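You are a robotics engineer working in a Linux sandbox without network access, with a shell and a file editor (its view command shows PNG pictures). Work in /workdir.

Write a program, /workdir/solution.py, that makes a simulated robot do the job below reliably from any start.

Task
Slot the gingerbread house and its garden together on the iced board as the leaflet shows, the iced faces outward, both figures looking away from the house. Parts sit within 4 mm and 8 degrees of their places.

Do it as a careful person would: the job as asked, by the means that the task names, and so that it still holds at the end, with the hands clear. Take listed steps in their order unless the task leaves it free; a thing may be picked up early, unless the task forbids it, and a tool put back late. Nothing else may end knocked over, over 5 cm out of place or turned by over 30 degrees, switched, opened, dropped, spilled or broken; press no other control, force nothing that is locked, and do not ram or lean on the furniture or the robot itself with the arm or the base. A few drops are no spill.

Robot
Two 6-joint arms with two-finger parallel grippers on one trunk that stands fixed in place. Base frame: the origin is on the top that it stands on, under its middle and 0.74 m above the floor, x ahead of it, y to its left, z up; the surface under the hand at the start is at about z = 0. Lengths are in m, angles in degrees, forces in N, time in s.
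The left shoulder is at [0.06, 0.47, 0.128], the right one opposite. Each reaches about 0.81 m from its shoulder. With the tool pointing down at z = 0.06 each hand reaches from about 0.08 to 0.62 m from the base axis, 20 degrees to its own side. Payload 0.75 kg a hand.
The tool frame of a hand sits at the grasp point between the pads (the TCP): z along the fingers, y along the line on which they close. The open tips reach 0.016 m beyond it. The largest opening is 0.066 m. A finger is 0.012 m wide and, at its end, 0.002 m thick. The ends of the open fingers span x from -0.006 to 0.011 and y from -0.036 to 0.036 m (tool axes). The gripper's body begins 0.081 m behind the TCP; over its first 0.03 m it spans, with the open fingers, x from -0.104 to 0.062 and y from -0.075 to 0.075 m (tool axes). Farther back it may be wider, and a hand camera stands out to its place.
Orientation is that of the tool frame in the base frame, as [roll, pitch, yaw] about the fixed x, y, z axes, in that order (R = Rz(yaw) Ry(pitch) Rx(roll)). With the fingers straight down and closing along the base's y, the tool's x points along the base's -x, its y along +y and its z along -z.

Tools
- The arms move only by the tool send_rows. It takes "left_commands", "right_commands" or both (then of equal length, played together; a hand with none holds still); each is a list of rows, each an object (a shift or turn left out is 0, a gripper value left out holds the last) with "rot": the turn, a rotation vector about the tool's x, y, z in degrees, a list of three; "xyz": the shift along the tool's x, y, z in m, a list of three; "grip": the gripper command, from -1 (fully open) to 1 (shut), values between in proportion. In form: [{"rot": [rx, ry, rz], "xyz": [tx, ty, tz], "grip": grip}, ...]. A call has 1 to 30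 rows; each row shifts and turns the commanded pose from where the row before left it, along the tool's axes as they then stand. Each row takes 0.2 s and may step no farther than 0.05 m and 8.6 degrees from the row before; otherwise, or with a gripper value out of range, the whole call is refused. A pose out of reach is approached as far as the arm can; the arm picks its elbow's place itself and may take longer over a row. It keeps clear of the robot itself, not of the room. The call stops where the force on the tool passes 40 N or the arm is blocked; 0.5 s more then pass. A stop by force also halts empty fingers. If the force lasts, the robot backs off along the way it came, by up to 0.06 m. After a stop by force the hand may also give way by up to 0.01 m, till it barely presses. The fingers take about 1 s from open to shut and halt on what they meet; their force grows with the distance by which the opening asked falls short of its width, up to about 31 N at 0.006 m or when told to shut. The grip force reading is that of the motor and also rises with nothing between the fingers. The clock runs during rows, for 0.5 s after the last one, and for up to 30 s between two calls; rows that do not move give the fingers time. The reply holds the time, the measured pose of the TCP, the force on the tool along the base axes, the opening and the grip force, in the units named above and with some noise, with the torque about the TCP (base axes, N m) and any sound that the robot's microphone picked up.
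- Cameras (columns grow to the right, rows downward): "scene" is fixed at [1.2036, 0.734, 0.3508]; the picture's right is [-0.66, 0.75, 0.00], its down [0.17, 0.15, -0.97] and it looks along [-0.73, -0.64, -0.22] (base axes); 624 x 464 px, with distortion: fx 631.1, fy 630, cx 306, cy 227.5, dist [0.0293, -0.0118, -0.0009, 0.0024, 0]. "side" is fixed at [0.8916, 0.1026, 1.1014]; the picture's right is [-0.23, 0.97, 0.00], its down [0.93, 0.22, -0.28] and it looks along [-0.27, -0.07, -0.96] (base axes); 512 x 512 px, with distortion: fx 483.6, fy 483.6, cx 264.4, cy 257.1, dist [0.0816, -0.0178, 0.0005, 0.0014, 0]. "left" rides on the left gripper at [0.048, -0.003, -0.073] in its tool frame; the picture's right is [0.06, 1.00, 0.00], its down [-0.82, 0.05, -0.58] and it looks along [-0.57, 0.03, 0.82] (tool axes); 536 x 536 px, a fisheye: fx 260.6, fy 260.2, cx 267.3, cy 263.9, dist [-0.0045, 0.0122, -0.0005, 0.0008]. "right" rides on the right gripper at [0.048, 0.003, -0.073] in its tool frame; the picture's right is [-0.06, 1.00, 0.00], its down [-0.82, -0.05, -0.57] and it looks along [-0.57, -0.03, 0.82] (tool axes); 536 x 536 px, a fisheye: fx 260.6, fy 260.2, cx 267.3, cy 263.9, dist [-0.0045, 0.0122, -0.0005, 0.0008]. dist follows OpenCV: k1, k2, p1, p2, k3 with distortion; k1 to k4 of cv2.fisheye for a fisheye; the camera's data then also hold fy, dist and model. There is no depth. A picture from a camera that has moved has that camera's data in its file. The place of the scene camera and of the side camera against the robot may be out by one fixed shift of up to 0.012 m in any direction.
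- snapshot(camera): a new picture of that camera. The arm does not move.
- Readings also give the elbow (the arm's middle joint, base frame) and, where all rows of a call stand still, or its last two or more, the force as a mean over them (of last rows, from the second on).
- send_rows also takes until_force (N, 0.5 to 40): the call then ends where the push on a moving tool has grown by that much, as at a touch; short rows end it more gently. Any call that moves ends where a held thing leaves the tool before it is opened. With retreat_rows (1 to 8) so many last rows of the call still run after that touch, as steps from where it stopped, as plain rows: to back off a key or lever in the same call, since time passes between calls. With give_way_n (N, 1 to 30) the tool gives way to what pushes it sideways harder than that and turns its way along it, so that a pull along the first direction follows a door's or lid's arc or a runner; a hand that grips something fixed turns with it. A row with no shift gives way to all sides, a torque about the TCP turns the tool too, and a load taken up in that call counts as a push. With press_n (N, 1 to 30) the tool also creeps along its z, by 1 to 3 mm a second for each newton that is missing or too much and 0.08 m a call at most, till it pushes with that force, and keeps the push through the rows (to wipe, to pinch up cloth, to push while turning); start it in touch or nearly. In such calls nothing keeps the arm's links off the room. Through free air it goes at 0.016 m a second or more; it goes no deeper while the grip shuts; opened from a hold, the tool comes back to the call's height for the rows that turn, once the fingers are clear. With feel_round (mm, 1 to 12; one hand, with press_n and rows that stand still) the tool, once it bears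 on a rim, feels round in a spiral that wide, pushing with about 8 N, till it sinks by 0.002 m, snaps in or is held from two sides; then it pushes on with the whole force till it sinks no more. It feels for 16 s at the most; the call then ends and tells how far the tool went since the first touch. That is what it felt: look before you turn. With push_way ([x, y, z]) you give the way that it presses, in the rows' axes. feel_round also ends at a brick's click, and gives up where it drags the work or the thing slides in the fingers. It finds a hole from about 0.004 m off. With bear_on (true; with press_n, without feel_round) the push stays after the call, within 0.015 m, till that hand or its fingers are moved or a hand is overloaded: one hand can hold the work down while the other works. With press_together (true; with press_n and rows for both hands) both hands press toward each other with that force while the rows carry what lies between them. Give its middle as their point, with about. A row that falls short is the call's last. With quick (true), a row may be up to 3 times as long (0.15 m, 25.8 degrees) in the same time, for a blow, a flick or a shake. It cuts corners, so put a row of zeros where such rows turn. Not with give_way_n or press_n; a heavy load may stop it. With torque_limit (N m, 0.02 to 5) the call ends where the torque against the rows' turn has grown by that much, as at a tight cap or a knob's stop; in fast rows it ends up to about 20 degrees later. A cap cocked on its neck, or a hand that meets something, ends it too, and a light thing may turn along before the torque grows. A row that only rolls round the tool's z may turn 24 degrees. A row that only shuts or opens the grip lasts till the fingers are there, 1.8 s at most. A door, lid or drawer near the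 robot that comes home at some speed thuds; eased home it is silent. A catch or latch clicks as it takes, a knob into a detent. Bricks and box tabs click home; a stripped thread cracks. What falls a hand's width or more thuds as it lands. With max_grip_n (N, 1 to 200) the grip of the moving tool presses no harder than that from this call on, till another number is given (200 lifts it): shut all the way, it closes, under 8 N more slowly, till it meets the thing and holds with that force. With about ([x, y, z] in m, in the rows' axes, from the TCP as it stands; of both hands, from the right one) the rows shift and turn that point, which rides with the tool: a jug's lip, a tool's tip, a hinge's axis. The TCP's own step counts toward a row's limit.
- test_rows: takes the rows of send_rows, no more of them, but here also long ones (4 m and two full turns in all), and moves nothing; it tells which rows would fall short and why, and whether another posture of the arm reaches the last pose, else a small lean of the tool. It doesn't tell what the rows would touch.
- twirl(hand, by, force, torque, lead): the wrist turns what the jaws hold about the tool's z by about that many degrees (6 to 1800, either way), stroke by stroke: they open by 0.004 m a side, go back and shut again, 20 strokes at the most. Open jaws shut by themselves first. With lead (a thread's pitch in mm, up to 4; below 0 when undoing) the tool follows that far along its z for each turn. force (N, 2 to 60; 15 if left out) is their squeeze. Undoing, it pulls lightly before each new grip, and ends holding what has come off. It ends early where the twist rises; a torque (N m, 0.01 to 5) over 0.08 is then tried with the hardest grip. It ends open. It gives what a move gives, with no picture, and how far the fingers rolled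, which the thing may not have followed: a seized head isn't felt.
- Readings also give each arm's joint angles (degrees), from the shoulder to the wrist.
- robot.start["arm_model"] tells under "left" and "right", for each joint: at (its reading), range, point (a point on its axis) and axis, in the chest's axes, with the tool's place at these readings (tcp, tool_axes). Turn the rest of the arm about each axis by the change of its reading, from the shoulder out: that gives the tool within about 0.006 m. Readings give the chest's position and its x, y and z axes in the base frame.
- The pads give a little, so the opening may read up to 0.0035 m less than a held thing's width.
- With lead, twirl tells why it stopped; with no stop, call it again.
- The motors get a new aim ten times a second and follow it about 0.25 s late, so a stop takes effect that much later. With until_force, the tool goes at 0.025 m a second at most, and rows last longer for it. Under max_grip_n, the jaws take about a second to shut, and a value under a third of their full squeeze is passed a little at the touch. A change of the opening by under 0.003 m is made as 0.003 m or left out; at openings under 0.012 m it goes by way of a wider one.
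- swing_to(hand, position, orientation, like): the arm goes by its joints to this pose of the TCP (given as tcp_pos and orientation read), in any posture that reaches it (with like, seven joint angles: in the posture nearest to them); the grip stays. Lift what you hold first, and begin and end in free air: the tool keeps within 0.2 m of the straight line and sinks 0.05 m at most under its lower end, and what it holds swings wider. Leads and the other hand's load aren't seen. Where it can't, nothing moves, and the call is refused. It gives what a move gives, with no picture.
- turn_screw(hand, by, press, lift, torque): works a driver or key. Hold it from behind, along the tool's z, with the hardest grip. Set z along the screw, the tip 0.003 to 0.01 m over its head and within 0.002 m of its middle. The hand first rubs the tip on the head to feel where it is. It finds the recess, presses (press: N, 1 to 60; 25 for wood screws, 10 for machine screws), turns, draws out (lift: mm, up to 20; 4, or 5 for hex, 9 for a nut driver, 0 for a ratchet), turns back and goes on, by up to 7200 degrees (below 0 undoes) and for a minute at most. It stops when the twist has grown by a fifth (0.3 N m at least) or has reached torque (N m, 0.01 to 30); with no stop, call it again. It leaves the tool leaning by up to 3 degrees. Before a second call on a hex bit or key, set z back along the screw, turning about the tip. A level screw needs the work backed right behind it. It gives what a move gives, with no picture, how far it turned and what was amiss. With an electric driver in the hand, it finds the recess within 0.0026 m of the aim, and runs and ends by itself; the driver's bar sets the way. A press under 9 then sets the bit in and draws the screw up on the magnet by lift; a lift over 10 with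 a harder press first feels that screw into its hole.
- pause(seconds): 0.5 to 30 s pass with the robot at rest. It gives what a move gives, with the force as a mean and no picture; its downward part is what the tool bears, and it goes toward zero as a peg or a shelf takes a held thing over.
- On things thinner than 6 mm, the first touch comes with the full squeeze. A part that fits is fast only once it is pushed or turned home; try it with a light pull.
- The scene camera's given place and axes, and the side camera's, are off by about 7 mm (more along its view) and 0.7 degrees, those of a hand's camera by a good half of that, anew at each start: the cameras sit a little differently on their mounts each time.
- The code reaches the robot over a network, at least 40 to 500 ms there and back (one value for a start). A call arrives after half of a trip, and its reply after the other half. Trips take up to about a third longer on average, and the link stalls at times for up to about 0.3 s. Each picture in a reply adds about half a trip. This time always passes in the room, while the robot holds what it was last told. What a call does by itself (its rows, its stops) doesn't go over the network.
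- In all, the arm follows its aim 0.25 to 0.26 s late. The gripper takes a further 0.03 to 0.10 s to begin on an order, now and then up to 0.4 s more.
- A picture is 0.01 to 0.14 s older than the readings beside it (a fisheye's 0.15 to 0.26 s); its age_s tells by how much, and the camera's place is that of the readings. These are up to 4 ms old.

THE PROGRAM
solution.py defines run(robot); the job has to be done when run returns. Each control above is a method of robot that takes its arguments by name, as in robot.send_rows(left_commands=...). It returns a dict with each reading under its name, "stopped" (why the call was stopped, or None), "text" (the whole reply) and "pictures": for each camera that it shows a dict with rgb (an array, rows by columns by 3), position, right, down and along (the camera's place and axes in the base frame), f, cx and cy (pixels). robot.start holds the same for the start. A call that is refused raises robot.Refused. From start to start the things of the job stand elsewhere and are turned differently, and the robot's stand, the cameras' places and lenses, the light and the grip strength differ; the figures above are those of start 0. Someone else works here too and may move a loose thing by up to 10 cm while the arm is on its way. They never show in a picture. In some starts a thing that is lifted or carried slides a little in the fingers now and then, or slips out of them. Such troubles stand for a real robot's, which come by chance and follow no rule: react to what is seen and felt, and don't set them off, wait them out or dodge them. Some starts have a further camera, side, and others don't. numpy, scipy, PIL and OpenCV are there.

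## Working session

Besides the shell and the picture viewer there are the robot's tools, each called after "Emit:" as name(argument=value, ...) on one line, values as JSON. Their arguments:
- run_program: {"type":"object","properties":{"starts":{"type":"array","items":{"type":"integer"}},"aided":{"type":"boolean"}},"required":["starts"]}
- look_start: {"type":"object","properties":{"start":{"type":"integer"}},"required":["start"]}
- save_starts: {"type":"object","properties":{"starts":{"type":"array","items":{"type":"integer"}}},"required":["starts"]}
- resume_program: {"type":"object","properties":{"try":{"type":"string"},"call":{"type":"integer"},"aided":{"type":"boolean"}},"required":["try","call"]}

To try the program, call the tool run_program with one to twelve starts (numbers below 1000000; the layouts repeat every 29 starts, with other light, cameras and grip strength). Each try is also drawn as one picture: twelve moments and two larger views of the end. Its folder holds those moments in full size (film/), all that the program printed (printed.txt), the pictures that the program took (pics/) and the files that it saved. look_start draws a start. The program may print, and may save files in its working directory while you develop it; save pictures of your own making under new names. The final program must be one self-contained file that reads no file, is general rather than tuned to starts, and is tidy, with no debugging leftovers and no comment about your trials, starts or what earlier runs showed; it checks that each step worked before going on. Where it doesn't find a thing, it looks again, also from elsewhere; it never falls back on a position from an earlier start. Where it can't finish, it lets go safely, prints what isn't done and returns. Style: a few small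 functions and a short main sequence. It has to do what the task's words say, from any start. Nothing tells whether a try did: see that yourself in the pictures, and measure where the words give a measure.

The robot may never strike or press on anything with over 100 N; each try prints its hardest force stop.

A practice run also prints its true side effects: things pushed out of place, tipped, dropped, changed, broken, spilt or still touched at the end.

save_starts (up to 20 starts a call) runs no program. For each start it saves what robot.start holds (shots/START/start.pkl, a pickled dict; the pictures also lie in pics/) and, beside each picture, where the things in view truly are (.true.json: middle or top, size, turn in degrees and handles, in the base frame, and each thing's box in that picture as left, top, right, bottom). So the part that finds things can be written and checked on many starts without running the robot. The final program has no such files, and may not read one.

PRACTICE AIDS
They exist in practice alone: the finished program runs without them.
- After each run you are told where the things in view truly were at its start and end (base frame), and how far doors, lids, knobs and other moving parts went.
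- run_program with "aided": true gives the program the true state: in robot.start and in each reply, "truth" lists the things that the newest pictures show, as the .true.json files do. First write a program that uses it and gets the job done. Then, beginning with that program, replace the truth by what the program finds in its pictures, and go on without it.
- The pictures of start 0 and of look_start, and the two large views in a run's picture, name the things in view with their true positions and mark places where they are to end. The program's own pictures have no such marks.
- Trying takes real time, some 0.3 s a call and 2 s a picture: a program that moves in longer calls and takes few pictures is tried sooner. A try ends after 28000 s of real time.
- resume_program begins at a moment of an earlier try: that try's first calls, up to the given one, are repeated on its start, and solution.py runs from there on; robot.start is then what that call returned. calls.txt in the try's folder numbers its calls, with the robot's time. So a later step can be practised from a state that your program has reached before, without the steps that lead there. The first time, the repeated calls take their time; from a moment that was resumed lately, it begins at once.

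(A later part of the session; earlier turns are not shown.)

```bash
cd /workdir; cat src/p3*.py src/p4*.py
```

```text
# ---------------------------------------------------------------- what is believed

class Belief:
    """The joint covariance of everything that is estimated; the means live in their owners."""

    def __init__(self):
        self.covariance, self.owners = np.zeros((0, 0)), []

    def add(self, owner, sigma):
        start = len(self.covariance)
        self.covariance = np.pad(self.covariance, (0, len(sigma)))
        owner.block = np.arange(start, start + len(sigma))
        self.owners.append(owner)
        self.reset(owner.block, sigma)

    def reset(self, block, sigma):
        self.fade(block, sigma, 0)

    def fade(self, block, sigma, kept):
        self.covariance[block] *= kept
        self.covariance[:, block] *= kept
        self.loosen(block, sigma * np.sqrt(1 - kept ** 2))

    def loosen(self, block, sigma):
        self.covariance[block, block] += sigma ** 2

    def correct(self, linearise):
        """An iterated Kalman update; linearise gives a twist's Jacobian and its normal equations."""
        done = np.zeros(len(self.covariance))
        for _ in range(3):
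            jacobian, hessian, gradient = linearise()
            spread = self.covariance @ jacobian.T
            gain = spread @ np.linalg.inv(np.eye(6) + hessian @ jacobian @ spread)
            step = gain @ (gradient + hessian @ jacobian @ done) - done
            for owner in self.owners:
                if step[owner.block].any():
                    owner.nudge(step[owner.block])
            done += step
        self.covariance -= gain @ hessian @ spread.T
        self.covariance = (self.covariance + self.covariance.T) / 2


class Thing:
    """A rigid thing, placed relative to a parent: another thing, an arm or, with None, the table."""

    def __init__(self, belief, kind, parent, local, sigma):
        self.belief, self.kind, self.parent, self.local = belief, kind, parent, local
        self.shape, self.support, self.edges_seen = SHAPES[kind], 0., 0
        belief.add(self, sigma)

    def pose(self):
        return self.parent.pose() @ self.local if self.parent else self.local

    def put(self, parent, local, sigma):
        self.parent, self.local = parent, local
        self.belief.reset(self.block, sigma)

    def nudge(self, step):
        self.local = self.local @ from_twist(step)

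    def jacobian(self):
        """How the thing's twist in the base frame depends on all estimated errors."""
        result = self.parent.jacobian() if self.parent else np.zeros((6, len(self.belief.covariance)))
        result[:, self.block] = adjoint(self.pose())
        return result

    def slabs(self, pose, eye):
        return [(slab, pose @ slab.frame) for slab in self.shape]

    def distance(self, pose, points):
        return np.min([slab.distance(apply(inverse(pose @ slab.frame), points)) for slab in self.shape], 0)

    def bounds(self):
        """Middle and radius of a ball around the thing, in its own frame."""
        first = self.shape[0]
        return apply(first.frame, first.centre), np.linalg.norm(first.extent) + 6 * MM

    @functools.cache
    def spheres(self):
        """Rows of x, y, z and radius that stand for the thing while it is carried."""
        rows = []
        for slab in self.shape:
            grid = np.stack(np.meshgrid(*[np.linspace(c - e + 2 * MM, c + e - 2 * MM, int(e / (4.5 * MM)) + 1 + (e > 4 * MM))
                                          if e > 4 * MM else [c] for c, e in zip(slab.centre, slab.extent)]), -1).reshape(-1, 3)
            grid = grid[slab.distance(grid) < 1 * MM]
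            rows.append(np.c_[apply(slab.frame, grid), np.full(len(grid), 3 * MM)])
        return np.vstack(rows)


class Lollipop(Thing):
    """A ball at the origin and a stick along -z; their outlines turn toward the eye."""

    def slabs(self, pose, eye):
        centre, axis, view = pose[:3, 3], pose[:3, 2], pose[:3, 3] - eye
        return [(self.shape[0], aimed(centre, np.cross(view, axis + 1e-6), view)), (self.shape[1], aimed(centre, axis, view))]

    def distance(self, pose, points):
        local = apply(inverse(pose), points)
        stick = np.linalg.norm(local - np.clip(local[..., 2:], -50 * MM, 0) * EZ, axis=-1) - 2 * MM
        return np.minimum(stick, np.linalg.norm(local, axis=-1) - 10 * MM)

    def bounds(self):
        return -20 * MM * EZ, 33 * MM

    def spheres(self):
        return np.array([(0, 0, 0, 10)] + [(0, 0, -z, 2) for z in range(13, 50, 5)]) * MM


class ArmModel:
    """Where a hand and its camera truly are, given what the motors read."""

    SLACK = sigmas(0.5, 0.5, 0.5, 0.1, 0.1, 0.1)
    PRIOR = np.r_[np.array([1.5, 1.5, 2, 2.5, 2.5, 2.5, 0.01, 0.12, 0.15, 0.2, 0.2, 0.01]) * DEG,
                  sigmas(2.5, 2.5, 3, 0.35, 0.35, 0.35), SLACK]

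    def __init__(self, belief, name):
        self.belief, self.name, self.side = belief, name, 1 if name == "left" else -1
        self.shoulder = np.array([0.06, 0.47 * self.side, 0.128])
        self.mount = aimed(np.array([0.0475, -0.003 * self.side, -0.0726]), np.array([-0.5745, 0.0344 * self.side, 0.8178]),
                           np.array([-0.8163, 0.049 * self.side, -0.5755]))
        self.errors = np.r_[np.zeros(6), np.array([0, 0.05, 0.25, 0.15, 0.15, 0]) * DEG, np.zeros(12)]
        self.offsets, self.give, self.mount_error, self.slack = self.errors.reshape(4, 6)
        self.q, self.opening, self.white_balance, self.cached = np.zeros(6), 0.066, None, None
        self.rest = joint_angles(self.shoulder, at(380, 370 * self.side, 260, yaw=180, roll=180))
        belief.add(self, self.PRIOR)

    def read(self, q, opening):
        """Takes new readings; what was known of the slack fades as the arm moves on."""
        kept = np.exp(-np.abs(q - self.q).max() / (25 * DEG))
        self.belief.fade(self.block[18:], self.SLACK, kept)
        self.slack *= kept
        self.q, self.opening, self.cached = q, opening, None

    def nudge(self, step):
        self.errors += step
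        self.cached = None

    def bend(self, q):
        """How far the true joint angles lie from the readings q."""
        return self.offsets + self.give * gravity_torques(*chain(self.shoulder, q))

    def state(self):
        if self.cached is None:
            true = self.q + self.bend(self.q)
            self.cached = (true, *chain(self.shoulder, true))
        return self.cached

    def pose(self):
        return self.state()[1] @ from_twist(self.slack)

    def camera(self):
        return self.pose() @ self.mount @ from_twist(self.mount_error)

    def jacobian(self, of_camera=False):
        _, tool, axes, points = self.state()
        joints = np.vstack([np.cross(points, axes).T, axes.T])
        result = np.zeros((6, len(self.belief.covariance)))
        result[:, self.block] = np.hstack([joints, joints * gravity_torques(tool, axes, points),
                                           adjoint(self.camera()) * of_camera, adjoint(tool)])
        return result

    def spheres(self, q, opening):
        """Centres and radii of balls that fill hand and arm at true joint angles of shape (..., 6)."""
        tool, _, points = chain(self.shoulder, q)
        hand = HAND_SPHERES[:, :3] + np.outer(JAW_SIDES * opening / 2, EY)
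        hand = hand @ np.swapaxes(tool[..., :3, :3], -1, -2) + tool[..., None, :3, 3]
        shares = np.linspace(0, 1, 7)[1:, None]
        links = [points[..., None, a, :] + shares * (points[..., None, b, :] - points[..., None, a, :])
                 for a, b in ((3, 2), (2, 1))]
        return np.concatenate([hand] + links, -2), np.r_[HAND_SPHERES[:, 3], np.full(12, 0.045)]


# ---------------------------------------------------------------- seeing

# Log red over green, log green over blue and log brightness of each colour, and how far they vary.
SHADES = np.array([(0, 0, 0), (0.21, 0.48, -0.6), (0.54, 0.66, -1.35), (-0.32, 0.63, -1.45), (0.33, 0.53, -1.7),
                   (0, 0.14, -0.12), (0.07, 0.22, -0.65), (1.15, 0.35, -1.3), (0.28, 1.5, -0.95), (0.03, 0.22, -1.3)])
SPREADS = np.array([(9, 9, 9), (0.05, 0.08, 0.42), (0.1, 0.18, 0.45), (0.14, 0.14, 0.42), (0.1, 0.15, 0.38),
                    (0.05, 0.08, 0.2), (0.07, 0.13, 0.6), (0.25, 0.2, 0.45), (0.1, 0.35, 0.4), (0.08, 0.12, 0.45)])


def shades(rgb):
    logs = np.log(np.maximum(rgb, 0) + 0.03)
    return np.stack([logs[..., 0] - logs[..., 1], logs[..., 1] - logs[..., 2], logs.mean(-1)], -1)


def unlikeness(shade, colour):
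    return np.linalg.norm((shade - SHADES[colour]) / SPREADS[colour], axis=-1)


class Picture:
    """A picture of a fisheye hand camera, scaled so that the table's wood has its usual colour."""

    def __init__(self, arm, data):
        self.arm, self.q, self.opening, self.bends = arm, arm.q, arm.opening, np.asarray(data["dist"])
        self.focal, self.centre = np.array([data["f"], data["fy"]]), np.array([data["cx"], data["cy"]])
        self.rgb = np.float32(data["rgb"]) / 255
        self.lit = cv2.erode(np.uint8(cv2.blur(self.rgb.max(2), (5, 5)) > 0.02), np.ones((5, 5)), borderValue=0)
        if arm.white_balance is None:
            arm.white_balance = self.balance()
        self.rgb *= np.float32(arm.white_balance)

    def balance(self):
        x, y = np.meshgrid(np.arange(0.3, 0.62, 0.005), np.arange(0.2, 0.65, 0.005) * self.arm.side)
        rgb = self.sample(self.project(apply(inverse(self.arm.camera()), np.stack([x, y, 0 * x], -1))))
        wood = rgb[np.linalg.norm((shades(rgb) - SHADES[WOOD]) / (0.15, 0.25, 0.5), axis=-1) < 1.5]
        return np.array([0.74, 0.585, 0.335]) / np.median(wood, 0) if len(wood) > 50 else np.ones(3)

    def stretch(self, angle):
        return 1 + np.polyval(np.r_[self.bends[::-1], 0], angle ** 2)

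    def project(self, points):
        radius = np.hypot(points[..., 0], points[..., 1]) + 1e-12
        angle = np.minimum(np.arctan2(radius, points[..., 2]), 1.6)
        return points[..., :2] * (angle * self.stretch(angle) / radius)[..., None] * self.focal + self.centre

    def rays(self, pixels):
        flat = (pixels - self.centre) / self.focal
        angle = radius = np.linalg.norm(flat, axis=-1) + 1e-12
        for _ in range(4):
            angle = radius / self.stretch(angle)
        return np.concatenate([flat * (np.sin(angle) / radius)[..., None], np.cos(angle)[..., None]], -1)

    def sample(self, pixels, image=None):
        pixels = np.float32(pixels)
        return cv2.remap(self.rgb if image is None else image, pixels[..., 0], pixels[..., 1], cv2.INTER_LINEAR)

    def shows(self, pixels):
        return self.sample(pixels[None], self.lit)[0] > 0 if len(pixels) else np.zeros(0, bool)

    def slopes(self, points, normals):
        """How far edge points move along their normals in the picture for a twist in the camera's frame."""
        pixels = self.project(points)
        along = np.stack([np.sum((self.project(points + 1e-6 * axis) - pixels) * normals, 1) for axis in np.eye(3)], 1) / 1e-6
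        return np.c_[along, np.cross(points, along)]

    def find_edges(self, pixels, normals, inner, outer, reach):
        """Offsets and scores of the three likeliest steps from the inner to the outer colour along each normal."""
        offsets = np.arange(-np.ceil(reach) - 2, np.ceil(reach) + 2.1, 0.5)
        line = pixels[:, None] + offsets[:, None] * normals[:, None]
        aside = 0.7 * normals[:, None, ::-1] * (1, -1)
        profile = (self.sample(line + aside) + self.sample(line - aside)) / 2
        strength = np.linalg.norm(profile[:, 5:-1] + profile[:, 4:-2] - profile[:, 2:-4] - profile[:, 1:-5], axis=-1)
        before, peak, after = strength[:, :-2], strength[:, 1:-1], strength[:, 2:]
        found = offsets[4:-4] + 0.25 * (before - after) / np.minimum(before - 2 * peak + after, -1e-9)
        shade = shades(profile)
        inside, outside = unlikeness(shade, inner[:, None]), unlikeness(shade, outer[:, None])
        contrast = inside[:, 8:] - inside[:, :-8] + np.clip(outside[:, :-8] - outside[:, 8:], -1.5, 1.5)
        score = (np.clip(contrast / 3, 0, 1) * np.exp(-(inside[:, :-8] / 4.5) ** 2) * np.clip(peak / 0.12, 0, 1)
                 * (0.4 + 0.6 * np.exp(-(outside[:, 8:] / 4.5) ** 2)) * ((peak >= before) & (peak > after)))
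        best = np.argsort(-score, 1)[:, :3]
        return np.clip(np.take_along_axis(found, best, 1), -99, 99), np.take_along_axis(score, best, 1)


class Sight:
    """Matches things to pictures and feeds what is seen to the belief."""

    def __init__(self, belief, arms, things):
        self.belief, self.arms, self.things = belief, arms, things

    def family(self, head):
        return [head] + [thing for thing in self.things if thing.parent is head]

    def cast(self, eye, rays, poses, balls):
        """Range, colour and thing that each ray meets first; the balls of the robot count as no thing."""
        with np.errstate(divide="ignore", invalid="ignore"):
            ranges = np.where(rays[:, 2] < 0, -eye[2] / rays[:, 2], 9.)
        spots = eye + rays * ranges[:, None]
        colours = np.where((rays[:, 2] < 0) & (spots[:, 0] < 0.68) & (np.abs(spots[:, 1]) < 0.75), WOOD, ANY)
        owners = np.full(len(rays), None)
        for thing, pose in poses.items():
            middle, radius = thing.bounds()
            toward = apply(pose, middle) - eye
            k = np.flatnonzero(toward @ toward - np.maximum(rays @ toward, 0) ** 2 < radius ** 2)
            for slab, frame in thing.slabs(pose, eye) if len(k) else ():
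                far, colour = slab.hit(apply(inverse(frame), eye), rays[k] @ frame[:3, :3])
                nearer = far < ranges[k]
                ranges[k[nearer]], colours[k[nearer]], owners[k[nearer]] = far[nearer], colour[nearer], thing
        for centres, radii in balls:
            apart = np.linalg.norm(centres - eye, axis=1) > radii + 0.02
            centres, radii = centres[apart] - eye, radii[apart] + 0.5 * MM
            along = rays @ centres.T
            far = np.where((np.sum(centres ** 2, 1) - along ** 2 < radii ** 2) & (along > 0), along - radii, np.inf).min(1)
            nearer = far < ranges
            ranges[nearer], colours[nearer], owners[nearer] = far[nearer], ANY, None
        return ranges, colours, owners

    def outline(self, picture, members, moved, limit):
        """Edge points of the members, moved in the camera's frame, that should show with a contrast.

        Gives their owners, places in the camera's frame, normals in the picture and inner and outer colours.
        """
        camera = picture.arm.camera()
        eye, displacement = camera[:3, 3], camera @ moved @ inverse(camera)
        poses = {thing: displacement @ thing.pose() if thing in members else thing.pose() for thing in self.things}
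        owners, points, tangents = [], [], []
        for thing in members:
            for slab, frame in thing.slabs(poses[thing], eye):
                view = apply(inverse(frame), eye) - slab.edges[:, 0]
                first, second = (np.sum(view * slab.edges[:, k], 1) > 0 for k in (2, 3))
                edges = slab.edges[((first != second) | first & (slab.rim != slab.colour)) & (slab.colour != WOOD)]
                points.append(apply(inverse(camera) @ frame, edges[:, 0]))
                tangents.append(edges[:, 1] @ (inverse(camera) @ frame)[:3, :3].T)
                owners += [thing] * len(edges)
        owners, points, tangents = np.array(owners), np.vstack(points), np.vstack(tangents)
        pixels = picture.project(points)
        along = picture.project(points + 1e-4 * tangents) - pixels
        density = np.linalg.norm(along, axis=1) * 1e4 * np.linalg.norm(points, axis=1) / picture.focal[0]
        k = np.flatnonzero(picture.shows(pixels) & ((np.arange(len(points)) * 0.618) % 1 < density))
        k = k[np.linspace(0, len(k) - 1, min(len(k), 2 * limit)).astype(int)]
        owners, points, pixels, normals = owners[k], points[k], pixels[k], unit(along[k, ::-1] * (1, -1))
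        rays = picture.rays(np.vstack([pixels - 1.3 * normals, pixels + 1.3 * normals])) @ camera[:3, :3].T
        balls = [arm.spheres(arm.state()[0], arm.opening) for arm in self.arms]
        ranges, colours, hits = (result.reshape(2, -1) for result in self.cast(eye, rays, poses, balls))
        beyond = ranges / np.linalg.norm(points, axis=1) - 1
        own = (hits == owners) & (np.abs(beyond) < 0.07)
        flip = ~own[0] | (colours[0] == ANY) | own[1] & (colours[1] != ANY) & (colours[1] < colours[0])
        inner, outer = np.where(flip, colours[::-1], colours)
        k = own.any(0) & (own | (beyond > -0.02)).all(0) & (inner != outer) & (inner != ANY) & np.where(flip, own[1], own[0])
        return owners[k], points[k], (normals * np.where(flip, -1, 1)[:, None])[k], inner[k], outer[k]

    def relative(self, picture, thing):
        """How the thing's twist in the camera's frame depends on all estimated errors."""
        return adjoint(inverse(picture.arm.camera())) @ (thing.jacobian() - picture.arm.jacobian(of_camera=True))

    def align(self, picture, members):
        """Finds the rigid move that lays the members' edges on the picture's, from many starts within the doubt.

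        Gives the move, the matches, and for every edge point its owner and whether it was matched.
        """
        jacobian = self.relative(picture, members[0])
        doubt = jacobian @ self.belief.covariance @ jacobian.T + np.diag(sigmas(0.2, 0.2, 0.2, 0.02, 0.02, 0.02) ** 2)
        stiffness, moved, reach = np.linalg.inv(doubt), np.eye(4), np.inf
        while True:
            owners, points, normals, inner, outer = self.outline(picture, members, moved, 100 + 50 * min(len(members), 5))
            if len(points) < 12:
                return moved, None, owners, np.zeros(len(points), bool)
            slopes, pixels = picture.slopes(points, normals), picture.project(points)
            first = reach == np.inf
            reach = np.clip(3 * np.sqrt(np.sum(slopes @ doubt * slopes, 1).mean()), 3, 45) if first else max(3, reach / 4)
            offsets, scores = picture.find_edges(pixels, normals, inner, outer, reach)
            so_far, twists = to_twist(moved), np.zeros((1, 6))
            if first and reach > 3:
                twists = np.vstack([twists, RNG.multivariate_normal(np.zeros(6), 1.5 * doubt, 10 + 2 * int(reach), method="eigh")])
            for width in np.geomspace(max(reach / 3.5, 1.5), max(reach / 20, 0.7), 8):
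                misses = offsets - (twists @ slopes.T)[..., None]
                weights = scores * np.exp(-0.5 * (misses / width) ** 2)
                agreement = weights.max(-1)
                misses, weights = np.sum(weights * misses, -1) / (weights.sum(-1) + 1e-9), agreement / width ** 2
                hessians = np.swapaxes(weights[..., None] * slopes, 1, 2) @ slopes + stiffness
                pulls = (weights * misses) @ slopes - (twists + so_far) @ stiffness
                twists = twists + np.linalg.solve(hessians, pulls[..., None])[..., 0]
            best = np.argmax(agreement.sum(1) - 0.5 * np.sum((twists + so_far) @ stiffness * (twists + so_far), 1))
            before, moved = moved, from_twist(twists[best]) @ moved
            if reach <= 3:
                break
        misses = np.abs(offsets - (slopes @ twists[best])[:, None])
        pick = np.argmax(scores * np.exp(-0.5 * (misses / 1.2) ** 2), 1)[:, None]
        offsets, scores, misses = (np.take_along_axis(values, pick, 1)[:, 0] for values in (offsets, scores, misses))
        matches = apply(inverse(before), points), pixels + offsets[:, None] * normals, normals, scores
        return moved, matches, owners, (scores > 0.15) & (misses < 1.1 + 0.4 * MM * picture.focal[0] / np.linalg.norm(points, axis=1))

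    def absorb(self, picture, thing, local, seen, normals, scores, start):
        """Corrects the belief by one thing's matched edge points, given in its own frame."""
        def linearise():
            points = apply(inverse(picture.arm.camera()) @ thing.pose(), local)
            misses, slopes = np.sum((seen - picture.project(points)) * normals, 1), picture.slopes(points, normals)
            return self.relative(picture, thing), slopes.T * weights @ slopes, slopes.T * weights @ misses

        points = apply(start, local)
        noise = np.hypot(0.35, 0.25 * MM * picture.focal[0] / np.linalg.norm(points, axis=1))
        misses = np.sum((seen - picture.project(points)) * normals, 1)
        weights = scores / (noise ** 2 + 2 * misses ** 2) * min(0.5, 40 / len(local))
        self.belief.correct(linearise)

    def match(self, picture, members, needed=0.5):
        """Matches things that move as one and, if enough of their edges are there, believes it."""
        moved, matches, owners, good = self.align(picture, members)
        accepted = good.sum() >= 15 and good.mean() >= needed
        seen_from = {thing: inverse(picture.arm.camera()) @ thing.pose() for thing in members}
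        for thing in members:
            k = good & (owners == thing)
            thing.edges_seen = np.sum(owners == thing)
            thing.support = k.sum() / max(thing.edges_seen, 1)
            if accepted and k.sum() >= 5 and thing.support > 0.3:
                points, seen, normals, scores = (values[k] for values in matches)
                self.absorb(picture, thing, apply(inverse(seen_from[thing]), points), seen, normals, scores, moved @ seen_from[thing])
        return accepted

    def probes(self, members, base):
        """Points on and around the members, with the colour that should (+1) or should not (-1) be there."""
        rows, share = [], int(np.clip(150 / len(members) / len(members[0].shape), 16, 60))
        for thing in members:
            pose = base @ inverse(members[0].pose()) @ thing.pose()
            for slab, frame in thing.slabs(pose, pose[:3, 3] + EZ + 0.3 * EX):
                flat = RNG.uniform(slab.low - 8 * MM, slab.high + 8 * MM, (4000, 2))
                distance = slab.distance(np.insert(flat, 1, 0, 1))
                points = apply(frame, np.insert(flat, 1, -slab.half, 1))
                shown = (points[:, 2] > (base[2, 3] if thing.parent is members[0] else 0)) & (slab.colour != WOOD)
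                inside = (distance < 0) & (slab.lookup(slab.colours, flat) == slab.colour)
                outside = (distance > 4 * MM) & (distance < 0.2 * slab.size + 8 * MM)
                for chosen, sign in ((inside, 1), (outside, -1)):
                    rows += [(*point, slab.colour, sign) for point in points[chosen & shown][:share]]
        return np.array(rows)

    def unexplained(self, picture, members):
        """For each colour of the members, how like it the pixels are that no other thing accounts for."""
        camera, (height, width) = picture.arm.camera(), picture.lit.shape
        pixels = np.stack(np.meshgrid(np.arange(1.5, width, 4), np.arange(1.5, height, 4)), -1)
        poses = {thing: thing.pose() for thing in self.things if thing not in members}
        known = self.cast(camera[:3, 3], picture.rays(pixels.reshape(-1, 2)) @ camera[:3, :3].T, poses, [])[1]
        shade, result = shades(picture.rgb), {}
        for colour in {slab.colour for thing in members for slab in thing.shape}:
            taken = np.isin(known, (WHITE, SUGAR) if colour in (WHITE, SUGAR) else colour).reshape(pixels.shape[:2])
            taken = cv2.resize(cv2.dilate(np.uint8(taken), np.ones((3, 3))), (width, height))
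            result[colour] = np.float32(np.exp(-(unlikeness(shade, colour) / 3) ** 2) * (taken == 0))
        return result

    def sweep(self, views, probes, region, step, yaws):
        """Turns and shifts within the region that lay the probes on their colours, the likeliest first."""
        border = int(np.hypot(probes[:, 0], probes[:, 1]).max() / step) + 2
        xs, ys = (low + step * np.arange(-border, int((high - low) / step) + border + 1) for low, high in region)
        keys, layers = [(round(z / (2 * step)), int(colour)) for _, _, z, colour, _ in probes], {}
        for level, colour in set(keys):
            grid = np.stack(np.meshgrid(xs, ys, [level * 2 * step], indexing="ij"), -1)[:, :, 0]
            layer = sum(picture.sample(picture.project(apply(inverse(camera), grid)), likeness[colour])
                        for picture, camera, likeness in views)
            layers[level, colour] = cv2.blur(layer, (2, 2), anchor=(0, 0))
        scores = np.zeros((len(yaws), len(xs) - 2 * border, len(ys) - 2 * border), np.float32)
        for score, yaw in zip(scores, yaws):
            cells = np.floor(apply(turn(EZ * yaw), probes[:, :3]) / step).astype(int) + border
            for (i, j, _), key, sign in zip(cells, keys, probes[:, 4]):
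                score += np.float32(sign) * layers[key][i:i + score.shape[0], j:j + score.shape[1]]
        while True:
            k, i, j = np.unravel_index(scores.argmax(), scores.shape)
            yield shift((xs[i + border], ys[j + border], 0)) @ turn(EZ * yaws[k])
            near = int(0.02 / step)
            scores[np.abs(wrap(yaws - yaws[k])) < 25 * DEG, max(i - near, 0):i + near, max(j - near, 0):j + near] = -np.inf

    def recall(self, pictures):
        """Goes through pictures, each with its arm as it stood then."""
        for picture in pictures:
            arm = picture.arm
            now = arm.q, arm.opening
            arm.read(picture.q, picture.opening)
            yield picture
            arm.read(*now)

    def locate(self, pictures, head, postures, region, yaws, sigma, step, count=3):
        """Searches a region for a thing, in any of its postures, and believes the best candidate if it is good."""
        members, ranked = self.family(head), []
        views = [(picture, picture.arm.camera(), self.unexplained(picture, members)) for picture in self.recall(pictures)]
        for posture in postures:
            for _, move in zip(range(count), self.sweep(views, self.probes(members, posture), region, step, yaws)):
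                head.put(None, move @ posture, sigma)
                good = np.concatenate([self.align(picture, members)[3] for picture in self.recall(pictures)])
                ranked.append((good.sum() - 1.2 * np.sum(~good), move @ posture))
        score, pose = max(ranked, key=lambda entry: entry[0])
        head.put(None, pose if score > 25 else NOWHERE, sigma)
        return score > 25 and any([self.match(picture, members) for picture in self.recall(pictures)])
```

```bash
cd /workdir; cat src/p5*.py src/p6*.py
```

```text
# ---------------------------------------------------------------- planning

def strain(q):
    """Grows as joint angles near their limits or the elbow straightens; infinite beyond the limits."""
    margins = np.minimum((q - LOW) / (np.array([5, 6, 26, 20, 15, 15]) * DEG), (HIGH - q) / (12 * DEG))
    return np.where(within_limits(q), np.sum(np.clip(1 - margins, 0, 1) ** 2, -1), np.inf)


def crowding(gaps):
    return np.where(gaps > 1.2 * MM, 1.5 * np.clip(1 - gaps / (7 * MM), 0, 1) ** 2, np.inf)


def between(a, b, step):
    return np.linspace(a, b, int(np.abs(b - a).max() / step) + 2)


OUTERMOST = [0, 1, 10, 11, 38, 39, 42, 43, 56, 57, 60, 61, 86, 91, 92, 97, 98, 99]


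class Room:
    """Finds ways and viewpoints that keep an arm, with what it carries, clear of everything else."""

    def __init__(self, sight):
        self.sight, self.things = sight, sight.things

    def other(self, arm):
        return next(other for other in self.sight.arms if other is not arm)

    def balls(self, arm, q, opening):
        centres, radii = arm.spheres(q, opening)
        for load in self.things:
            if load.parent is arm:
                tool, rows = chain(arm.shoulder, q)[0] @ load.local, load.spheres()
                centres = np.concatenate([centres, rows[:, :3] @ np.swapaxes(tool[..., :3, :3], -1, -2)
                                          + tool[..., None, :3, 3]], -2)
                radii = np.r_[radii, rows[:, 3]]
        return centres, radii

    def space(self, centres, radii, ignore=()):
        """The distance of each ball from the table and the things on it, true up to 6 cm."""
        radii = np.broadcast_to(radii, centres.shape[:-1])
        gaps = centres[..., 2] - radii
        for thing in self.things:
            if thing not in ignore and not isinstance(thing.parent, ArmModel):
                pose, (middle, radius) = thing.pose(), thing.bounds()
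                near = np.sum((centres - apply(pose, middle)) ** 2, -1) < (radii + radius + np.clip(gaps, 0, 0.06)) ** 2
                if near.any():
                    gaps[near] = np.minimum(gaps[near], thing.distance(pose, centres[near]) - radii[near])
        return gaps

    def apart(self, centres, radii, arm, postures):
        """The distance of sets of balls from an arm in any of its postures, less a margin."""
        theirs, sizes = self.balls(arm, postures, arm.opening)
        ours, few = (radii > 5 * MM) | (np.arange(len(radii)) % 5 == 0), (sizes > 5 * MM) | (np.arange(len(sizes)) % 5 == 0)
        gaps = cdist(centres[:, ours].reshape(-1, 3), theirs[:, few].reshape(-1, 3)) - np.tile(sizes[few], len(postures))
        return (gaps.min(1).reshape(len(centres), -1) - radii[ours]).min(1) - 15 * MM

    def clearance(self, arm, q):
        centres, radii = self.balls(arm, q, arm.opening)
        other = self.other(arm)
        return np.minimum(self.space(centres, radii).min(1), self.apart(centres, radii, other, other.state()[0][None]))

    def raised(self, arm, q):
        """A posture and the same with the hand higher and nearer to the shoulder."""
        tool = chain(arm.shoulder, q)[0]
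        inward = unit((arm.shoulder - tool[:3, 3]) * (1, 1, 0))
        moves = [EZ * up + inward * back for up in (0.03, 0.07, 0.13) for back in (0, 0.03, 0.08)]
        moves += [-tool[:3, 2] * back for back in (0.03, 0.06, 0.1)]
        postures = joint_angles(arm.shoulder, np.array([shift(move) @ tool for move in moves]))
        return [q, *postures[within_limits(postures)]]

    def route(self, arm, start, goal):
        """Postures from start to goal with as wide a berth between them as can be had."""
        ends = np.array([start, goal])
        tight, places = self.clearance(arm, ends), chain(arm.shoulder, ends)[0][:, :3, 3]
        berths = {}

        def berth(a, b):
            key = a.tobytes() + b.tobytes()
            if key not in berths:
                q = between(a, b, 1.2 * DEG)
                gaps = self.clearance(arm, q)
                away = np.linalg.norm(chain(arm.shoulder, q)[0][:, None, :3, 3] - places, axis=-1)
                berths[key] = np.where(gaps >= (tight - 1.5 * MM + 0.15 * away).min(1), np.inf, gaps).min()
            return berths[key]

        middles = [[]] + [[q] for q in self.raised(arm, (start + goal) / 2)[1::3] + [arm.rest]]
        routes = [[start, first, *middle, last, goal] for first in self.raised(arm, start)
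                  for last in self.raised(arm, goal) for middle in middles]
        routes.sort(key=lambda route: np.linalg.norm(np.diff(route, axis=0) * (1, 1.3, 1, 0.4, 0.5, 0.3), axis=1).sum())
        for wanted, tries in ((30 * MM, 150), (15 * MM, 400), (6 * MM, 1000)):
            for route in routes[:tries]:
                legs = list(zip(route, route[1:]))
                if all(berth(a, b) >= wanted for a, b in [legs[0], legs[-1]] + legs[1:-1]):
                    return route
        raise Trouble(f"no free way for the {arm.name} arm")

    def rough_costs(self, arm, tools, opening, ignore):
        """A quick lower bound of site_costs, from the joints and a few balls of the hand."""
        costs = 3 * strain(joint_angles(arm.shoulder, tools)).max(-1)
        k = np.isfinite(costs)
        hand = (HAND_SPHERES[:, :3] + np.outer(JAW_SIDES * opening / 2, EY))[OUTERMOST]
        centres = hand @ np.swapaxes(tools[k][:, 0, :3, :3], -1, -2) + tools[k][:, :1, :3, 3]
        costs[k] += crowding(self.space(centres, HAND_SPHERES[OUTERMOST, 3], ignore).min(1))
        return costs

    def site_costs(self, arm, tools, opening, ignore):
        """How hard it is to put the hand at all poses of a set, for sets of shape (sets, poses, 4, 4)."""
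        q = joint_angles(arm.shoulder, tools)
        centres, radii = arm.spheres(np.nan_to_num(q), opening)
        gaps = self.space(centres, radii, ignore) - np.where(radii > 16 * MM, 4 * MM, 0)
        return 3 * strain(q).max(1) + crowding(gaps.min((1, 2)))

    def viewpoint(self, arm, points, facing, poses, others, near, ranges=(0.14, 0.26), avoid=()):
        """The posture from which an arm's camera best sees some points, clear of the other arm's postures."""
        focus, count = points.mean(0), 3000
        azimuth, elevation = RNG.uniform(0, 2 * np.pi, count), RNG.uniform(15, 80, count) * DEG
        toward = -np.c_[np.cos(azimuth) * np.cos(elevation), np.sin(azimuth) * np.cos(elevation), np.sin(elevation)]
        distance = RNG.uniform(*ranges, count)
        across = unit(np.cross(toward, RNG.normal(size=(count, 3))))
        cameras = np.tile(np.eye(4), (count, 1, 1))
        cameras[:, :3] = np.stack([across, np.cross(toward, across), toward, focus - toward * distance[:, None]], -1)
        q = joint_angles(arm.shoulder, cameras @ at(roll=-20) @ inverse(arm.mount))
        merit = (0.25 + np.abs(toward @ facing)) * (ranges[0] / distance) ** 0.7 / (1 + strain(q))
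        merit /= 1 + 0.4 * np.nan_to_num(np.abs(q - near)).max(1)
        for earlier in avoid:
            merit *= np.clip(np.linalg.norm(cameras[:, :3, 3] - earlier, axis=1) / 0.12, 0.1, 1)
        k = np.argsort(-merit)[:min(150, np.count_nonzero(merit))]
        best, other = (0, None), self.other(arm)
        if len(k):
            centres, radii = self.balls(arm, q[k], arm.opening)
            k = k[np.minimum(self.space(centres, radii).min(1), self.apart(centres, radii, other, others)) > 25 * MM]
        for i in k[:30]:
            if merit[i] > best[0]:
                eye = cameras[i, :3, 3]
                balls = [arm.spheres(q[i], arm.opening), other.spheres(others[0], other.opening)]
                ranges = self.sight.cast(eye, unit(points - eye), poses, balls)[0]
                shown = np.mean(ranges > np.linalg.norm(points - eye, axis=1) - 8 * MM)
                best = max(best, (merit[i] * shown ** 2, q[i]), key=lambda entry: entry[0])
        if best[1] is None:
            raise Trouble(f"no viewpoint for the {arm.name} arm")
        return best[1]


# ---------------------------------------------------------------- grasps

PAD = np.array([(x, 0, 16 - depth) for depth in range(1, 30, 2) for x in range(-14, 20, 2)
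                if -2 - 0.384 * depth < x < 8.5 + 0.33 * depth]) * MM


class Grasps:
    """Poses of the tool in a thing's frame that all close on one width, each with what speaks against it."""

    def __init__(self, poses, costs, width):
        self.poses, self.costs, self.width = np.array(poses), np.array(costs), width


def face_grasps(slab, leverage):
    """Grips on the two faces of a slab, from above and from either side."""
    spots = np.stack(np.meshgrid(*[np.arange(c - e - 9 * MM, c + e + 9 * MM, 3 * MM) if axis != 1 else [0]
                                   for axis, (c, e) in enumerate(zip(slab.centre, slab.extent))]), -1).reshape(-1, 3)
    poses, costs = [], []
    for lean in np.arange(-75, 76, 7.5) * DEG:
        for side in (-1, 1):
            tool = aimed(np.zeros(3), np.array([np.sin(lean), 0, -np.cos(lean)]), side * EY)
            pads = spots[:, None] + apply(tool, PAD)
            inside = slab.lookup(slab.colours, pads[..., ::2]) > 0
            area = 4 * inside.sum(1)
            middle = np.sum(pads[..., 0] * inside, 1) / np.maximum(inside.sum(1), 1)
            too_deep = slab.lookup(slab.colours, (spots + apply(tool, np.array([3, 0, -17]) * MM))[:, ::2]) > 0
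            for k in np.flatnonzero((area >= 100) & (inside[:, :10].mean(1) > 0.6) & ~too_deep):
                poses.append(slab.frame @ shift(spots[k]) @ tool)
                costs.append(3 * max(0, 1 - area[k] / 380) ** 2 + leverage * abs(middle[k]) + 0.5 * lean ** 2)
    return Grasps(poses, costs, 2 * slab.half)


def pinches(frame, width, depths, cost):
    """Grips on two opposite points that lie along a frame's y, at any angle about that line."""
    choices = [(lean, side, depth) for lean in np.arange(-82.5, 83, 7.5) for side in (0, 180) for depth in depths]
    return Grasps([frame @ at(pitch=lean) @ at(yaw=side, roll=180) @ at(x=-3, z=depth - 16) for lean, side, depth in choices],
                  [cost + 0.4 * (lean * DEG) ** 2 + 0.06 * (max(depths) - depth) for lean, _, depth in choices], width * MM)


RIMS = {"door": (22, 24, (10, 14)), "snowman": (13, 30, (6, 8)), "man": (29.5, 36, (8, 13)),
        "lower tree": (41.3, 30, (8,)), "upper tree": (41.3, 30, (8,))}


@functools.cache
def grasps_of(kind):
    if kind == "lollipop":
        return [pinches(np.eye(4), 20, (6, 8, 10, 13), 0)]
    if kind == "chimney":
        return [face_grasps(Slab([box(-half, half, 12, 34)], BISCUIT, width, frame=at(yaw=yaw)), 40)
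                for half, width, yaw in ((15, 24, 0), (12, 30, 90))]
    faces = [face_grasps(SHAPES[kind][0], 12 if kind == "roof" else 35)]
    return faces + [pinches(at(z=RIMS[kind][0], yaw=90), *RIMS[kind][1:], 0.8)] if kind in RIMS else faces


class Joint:
    """How a kind of part goes home.

    It comes along its way axis and edges meet at the levels (mm over its place). Its foot lies below its
    origin and is tipped to find the opening. Turns about its z axis that change nothing are listed.
    """

    def __init__(self, levels, tip=0., foot=(0, 0), way=EZ, turns=(0,)):
        self.levels, self.tip, self.way, self.turns = np.array(levels) * MM, tip, way, turns
        self.foot, self.half = -EZ * foot[0] * MM, foot[1] * MM

    def pose(self, place, height, tip=0., aside=(0, 0)):
        """The part's pose at a height over its place, tipped about its foot's lower edge and moved aside (mm)."""
        edge = self.foot - EY * np.sign(tip) * self.half
        move = self.way * height + (EX * aside[0] + np.cross(self.way, EX) * aside[1]) * MM
        return place @ shift(move) @ turn(EX * tip * DEG, edge)

    def height(self, place, pose, tip=0.):
        edge = self.foot - EY * np.sign(tip) * self.half
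        return (apply(inverse(place) @ pose, edge) - edge) @ self.way


TAB = dict(levels=[10], tip=11, foot=(10, 3))
JOINTS = {"wall": Joint(**TAB), "snowman": Joint(**TAB), "man": Joint(**TAB), "lower tree": Joint(**TAB),
          "door": Joint(**TAB, turns=(0, 180)), "fence": Joint(**TAB, turns=(0, 180)),
          "door gable": Joint([56, 28]), "window gable": Joint([56, 28]), "upper tree": Joint([54, 27], turns=(0, 180)),
          "roof": Joint([11], way=-EY), "chimney": Joint([7], turns=(0, 180)),
          "lollipop": Joint([12], tip=11, foot=(50, 2), turns=range(0, 360, 20))}
BACK, HOVER = shift(-EZ * 0.035), 6 * MM


class Plan:
    """A way to take a part and set it down: the grasp, the part's turn at the start, its place and its tipping."""

    def __init__(self, cost, arm=None, grasp=None, width=0., roll=None, place=None, tip=0.):
        self.cost, self.arm, self.grasp, self.width = cost, arm, grasp, width
        self.roll, self.place, self.tip = roll, place, tip


def plan_move(room, arm, part, places, joint):
    """The cheapest plan that takes a part to one of the places, each given with its own cost."""
    pose, best = part.pose(), Plan(np.inf)
    starts = [pose @ at(yaw=roll) for roll in (range(0, 360, 10) if part.kind == "lollipop" else (0,))]
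    ends = [(place, tip, cost) for place, cost in places for tip in {joint.tip, -joint.tip}]
    extra = np.array([cost for _, _, cost in ends])[:, None]
    for grasps in grasps_of(part.kind):
        g, wide, narrow = grasps.poses, grasps.width + 14 * MM, grasps.width + 7 * MM
        taking = np.array([[start @ g, start @ g @ BACK, shift(EZ * 0.02) @ start @ g] for start in starts]).swapaxes(1, 2)
        setting = np.array([[place @ g, place @ g @ BACK, joint.pose(place, joint.levels[0] / 2, tip) @ g,
                             joint.pose(place, joint.levels[0] + HOVER, tip) @ g] for place, tip, _ in ends]).swapaxes(1, 2)
        costs = (room.rough_costs(arm, taking, wide, (part,))[:, None] + grasps.costs
                 + room.rough_costs(arm, setting, narrow, (part,)) + extra)
        costs += RNG.uniform(0, 0.15, costs.shape)
        order = np.argsort(costs, None)[:min(3000, np.isfinite(costs).sum())]
        for batch in range(0, len(order), 100):
            i, j, k = np.unravel_index(order[batch:batch + 100], costs.shape)
            if costs[i[0], j[0], k[0]] > best.cost - 0.1:
                break
            exact = (room.site_costs(arm, taking[i, k], wide, (part,)) + grasps.costs[k]
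                     + room.site_costs(arm, setting[j, k], narrow, (part,)) + extra[j, 0])
            n = exact.argmin()
            if exact[n] < best.cost:
                best = Plan(exact[n], arm, g[k[n]], grasps.width, inverse(pose) @ starts[i[n]], *ends[j[n]][:2])
    return best


# ---------------------------------------------------------------- moving

class Arm(ArmModel):
    """Drives an arm whose joints stick until the command leads them by some play.

    Postures and poses are true ones. The goal is the posture that the present command would give in free air.
    """

    PLAY = np.array([0.11, 0.85, 0.4, 0.15, 0.22, 0.22]) * DEG
    SAG = np.array([0, 0.55, 0.15, 0, 0, 0]) * DEG

    def __init__(self, robot, belief, name):
        super().__init__(belief, name)
        self.robot, self.lean = robot, np.zeros(6)
        self.take_readings(robot.start)
        self.command, self.goal = self.q - self.SAG, self.q

    def take_readings(self, reply):
        tool = shift(reply[self.name + "_tcp_pos"])
        tool[:3, :3] = Rotation.from_euler("xyz", reply[self.name + "_orientation"], degrees=True).as_matrix()
        q = joint_angles(self.shoulder, tool)
        if np.isnan(q).any():
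            q = np.delete(reply[self.name + "_joint angles"], 2) * DEG * np.where((1, 0, 0, 1, 0, 1), -self.side, 1)
        self.read(q, reply[self.name + "_width"])

    def posture(self, pose):
        q = joint_angles(self.shoulder, pose @ inverse(from_twist(self.slack)))
        if not ((q > LOW - 7 * DEG) & (q < HIGH + 7 * DEG)).all():
            raise Trouble(f"a pose is out of the {self.name} arm's reach")
        return q

    def send(self, commands, grip=None, **options):
        poses = chain(self.shoulder, np.vstack([self.command, *commands]))[0]
        twists = [to_twist(inverse(a) @ b) for a, b in zip(poses, poses[1:])]
        rows = [{"xyz": twist[:3].tolist(), "rot": (twist[3:] / DEG).tolist()} for twist in twists]
        if grip is not None:
            rows[0]["grip"] = float(grip)
        for first in range(0, len(rows), 30):
            reply = self.robot.send_rows(**{self.name + "_commands": rows[first:first + 30]}, **options)
            self.take_readings(reply)
            if reply["stopped"]:
                self.command, self.goal, self.lean = self.q, self.q, np.zeros(6)
                raise Trouble(f"the {self.name} arm stopped: {reply['stopped']}")
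        self.command = commands[-1]

    def rows_to(self, start, end, pace):
        poses = chain(self.shoulder, np.linspace(start, end, 9))[0]
        distance, angle = 8 * np.max([gap(a, b) for a, b in zip(poses, poses[1:])], 0)
        return list(np.linspace(start, end, int(max(distance / pace, angle / min(8 * DEG, 5 * pace))) + 2)[1:])

    def steer(self, changes, pace, take_up=True):
        """Changes the joints' goal step by step; before a joint turns round, its play is taken up."""
        commands = [self.command]
        for change in changes:
            lean = np.where(take_up & (np.abs(change) > 0.03 * DEG), np.sign(change), self.lean)
            if (lean != self.lean).any():
                commands += self.rows_to(commands[-1], commands[-1] + self.PLAY * (lean - self.lean), 0.04)
            commands += self.rows_to(commands[-1], commands[-1] + change, pace)
            self.goal, self.lean = self.goal + change, lean
        self.send(commands[1:])

    def follow(self, postures, pace):
        readings = [q - self.bend(q - self.bend(q)) for q in postures]
        self.steer(np.diff([self.goal] + readings, axis=0), pace)

    def travel(self, route):
        self.command, self.goal = self.q + self.PLAY * self.lean - self.SAG, self.q
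        legs = [q for before, q in zip(route, route[1:]) if np.any(q != before)]
        self.follow(legs or route[-1:], 0.03)

    def glide(self, *poses, pace=6 * MM):
        """Moves the goal along straight lines through poses."""
        poses = [chain(self.shoulder, self.goal + self.bend(self.goal))[0] @ from_twist(self.slack), *poses]
        self.follow([self.posture(blend(a, b, share)) for a, b in zip(poses, poses[1:])
                     for share in np.linspace(0, 1, int(np.dot(gap(a, b), (60, 10))) + 2)[1:]], pace)

    def correction(self, target, spot, spared):
        """Joint changes toward a target pose, true at a spot of the tool; the sticky elbow is spared small ones."""
        (_, _, axes, points), pose = self.state(), self.pose()
        error = np.r_[apply(target, spot) - apply(pose, spot), to_twist(target @ inverse(pose))[3:]]
        weights = 1 / sigmas(0.3, 0.3, 0.6, 0.6, 0.6, 0.4)
        jacobian = np.vstack([np.cross(axes, apply(pose, spot) - points).T, axes.T]) * weights[:, None]
        change = np.zeros(6)
        for joint, least in ((None, 0), (2, spared), (1, 0.12 * DEG)):
            if joint is not None and abs(change[joint]) < least:
                jacobian[:, joint] = 0
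            change = np.linalg.solve(jacobian.T @ jacobian + np.eye(6) * 100, jacobian.T @ (error * weights))
        return change, error

    def settle(self, target, spot=np.zeros(3), tolerance=0.6 * MM):
        """Works the hand toward a pose until the spot is within the tolerance, or as near as it gets."""
        for _ in range(8):
            change, error = self.correction(target, spot, 0.6 * DEG)
            self.goal = before = self.q
            if np.linalg.norm(error * (1, 1, 0.4, 0.02, 0.02, 0.04)) < tolerance:
                break
            self.steer([np.clip(change, -4 * DEG, 4 * DEG)], 5 * MM)
            self.lean = np.where((self.q - before) * change < 0.3 * change ** 2, 0.5 * self.lean, self.lean)
            self.goal = self.q

    def advance(self, target, spot):
        """A short step toward a pose, from where the hand is, which may end in a touch."""
        self.goal = self.q
        self.steer([self.correction(target, spot, 1.2 * DEG)[0]], 3 * MM)

    def relax(self):
        self.steer([self.q - self.goal], 5 * MM, take_up=False)

    def set_opening(self, width):
        if abs(width - self.opening) > 3 * MM:
            self.send([self.command], np.clip(1 - width / 0.033, -1, 1))

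    def snapshot(self):
        return Picture(self, self.robot.snapshot(camera=self.name)["pictures"][self.name])
```

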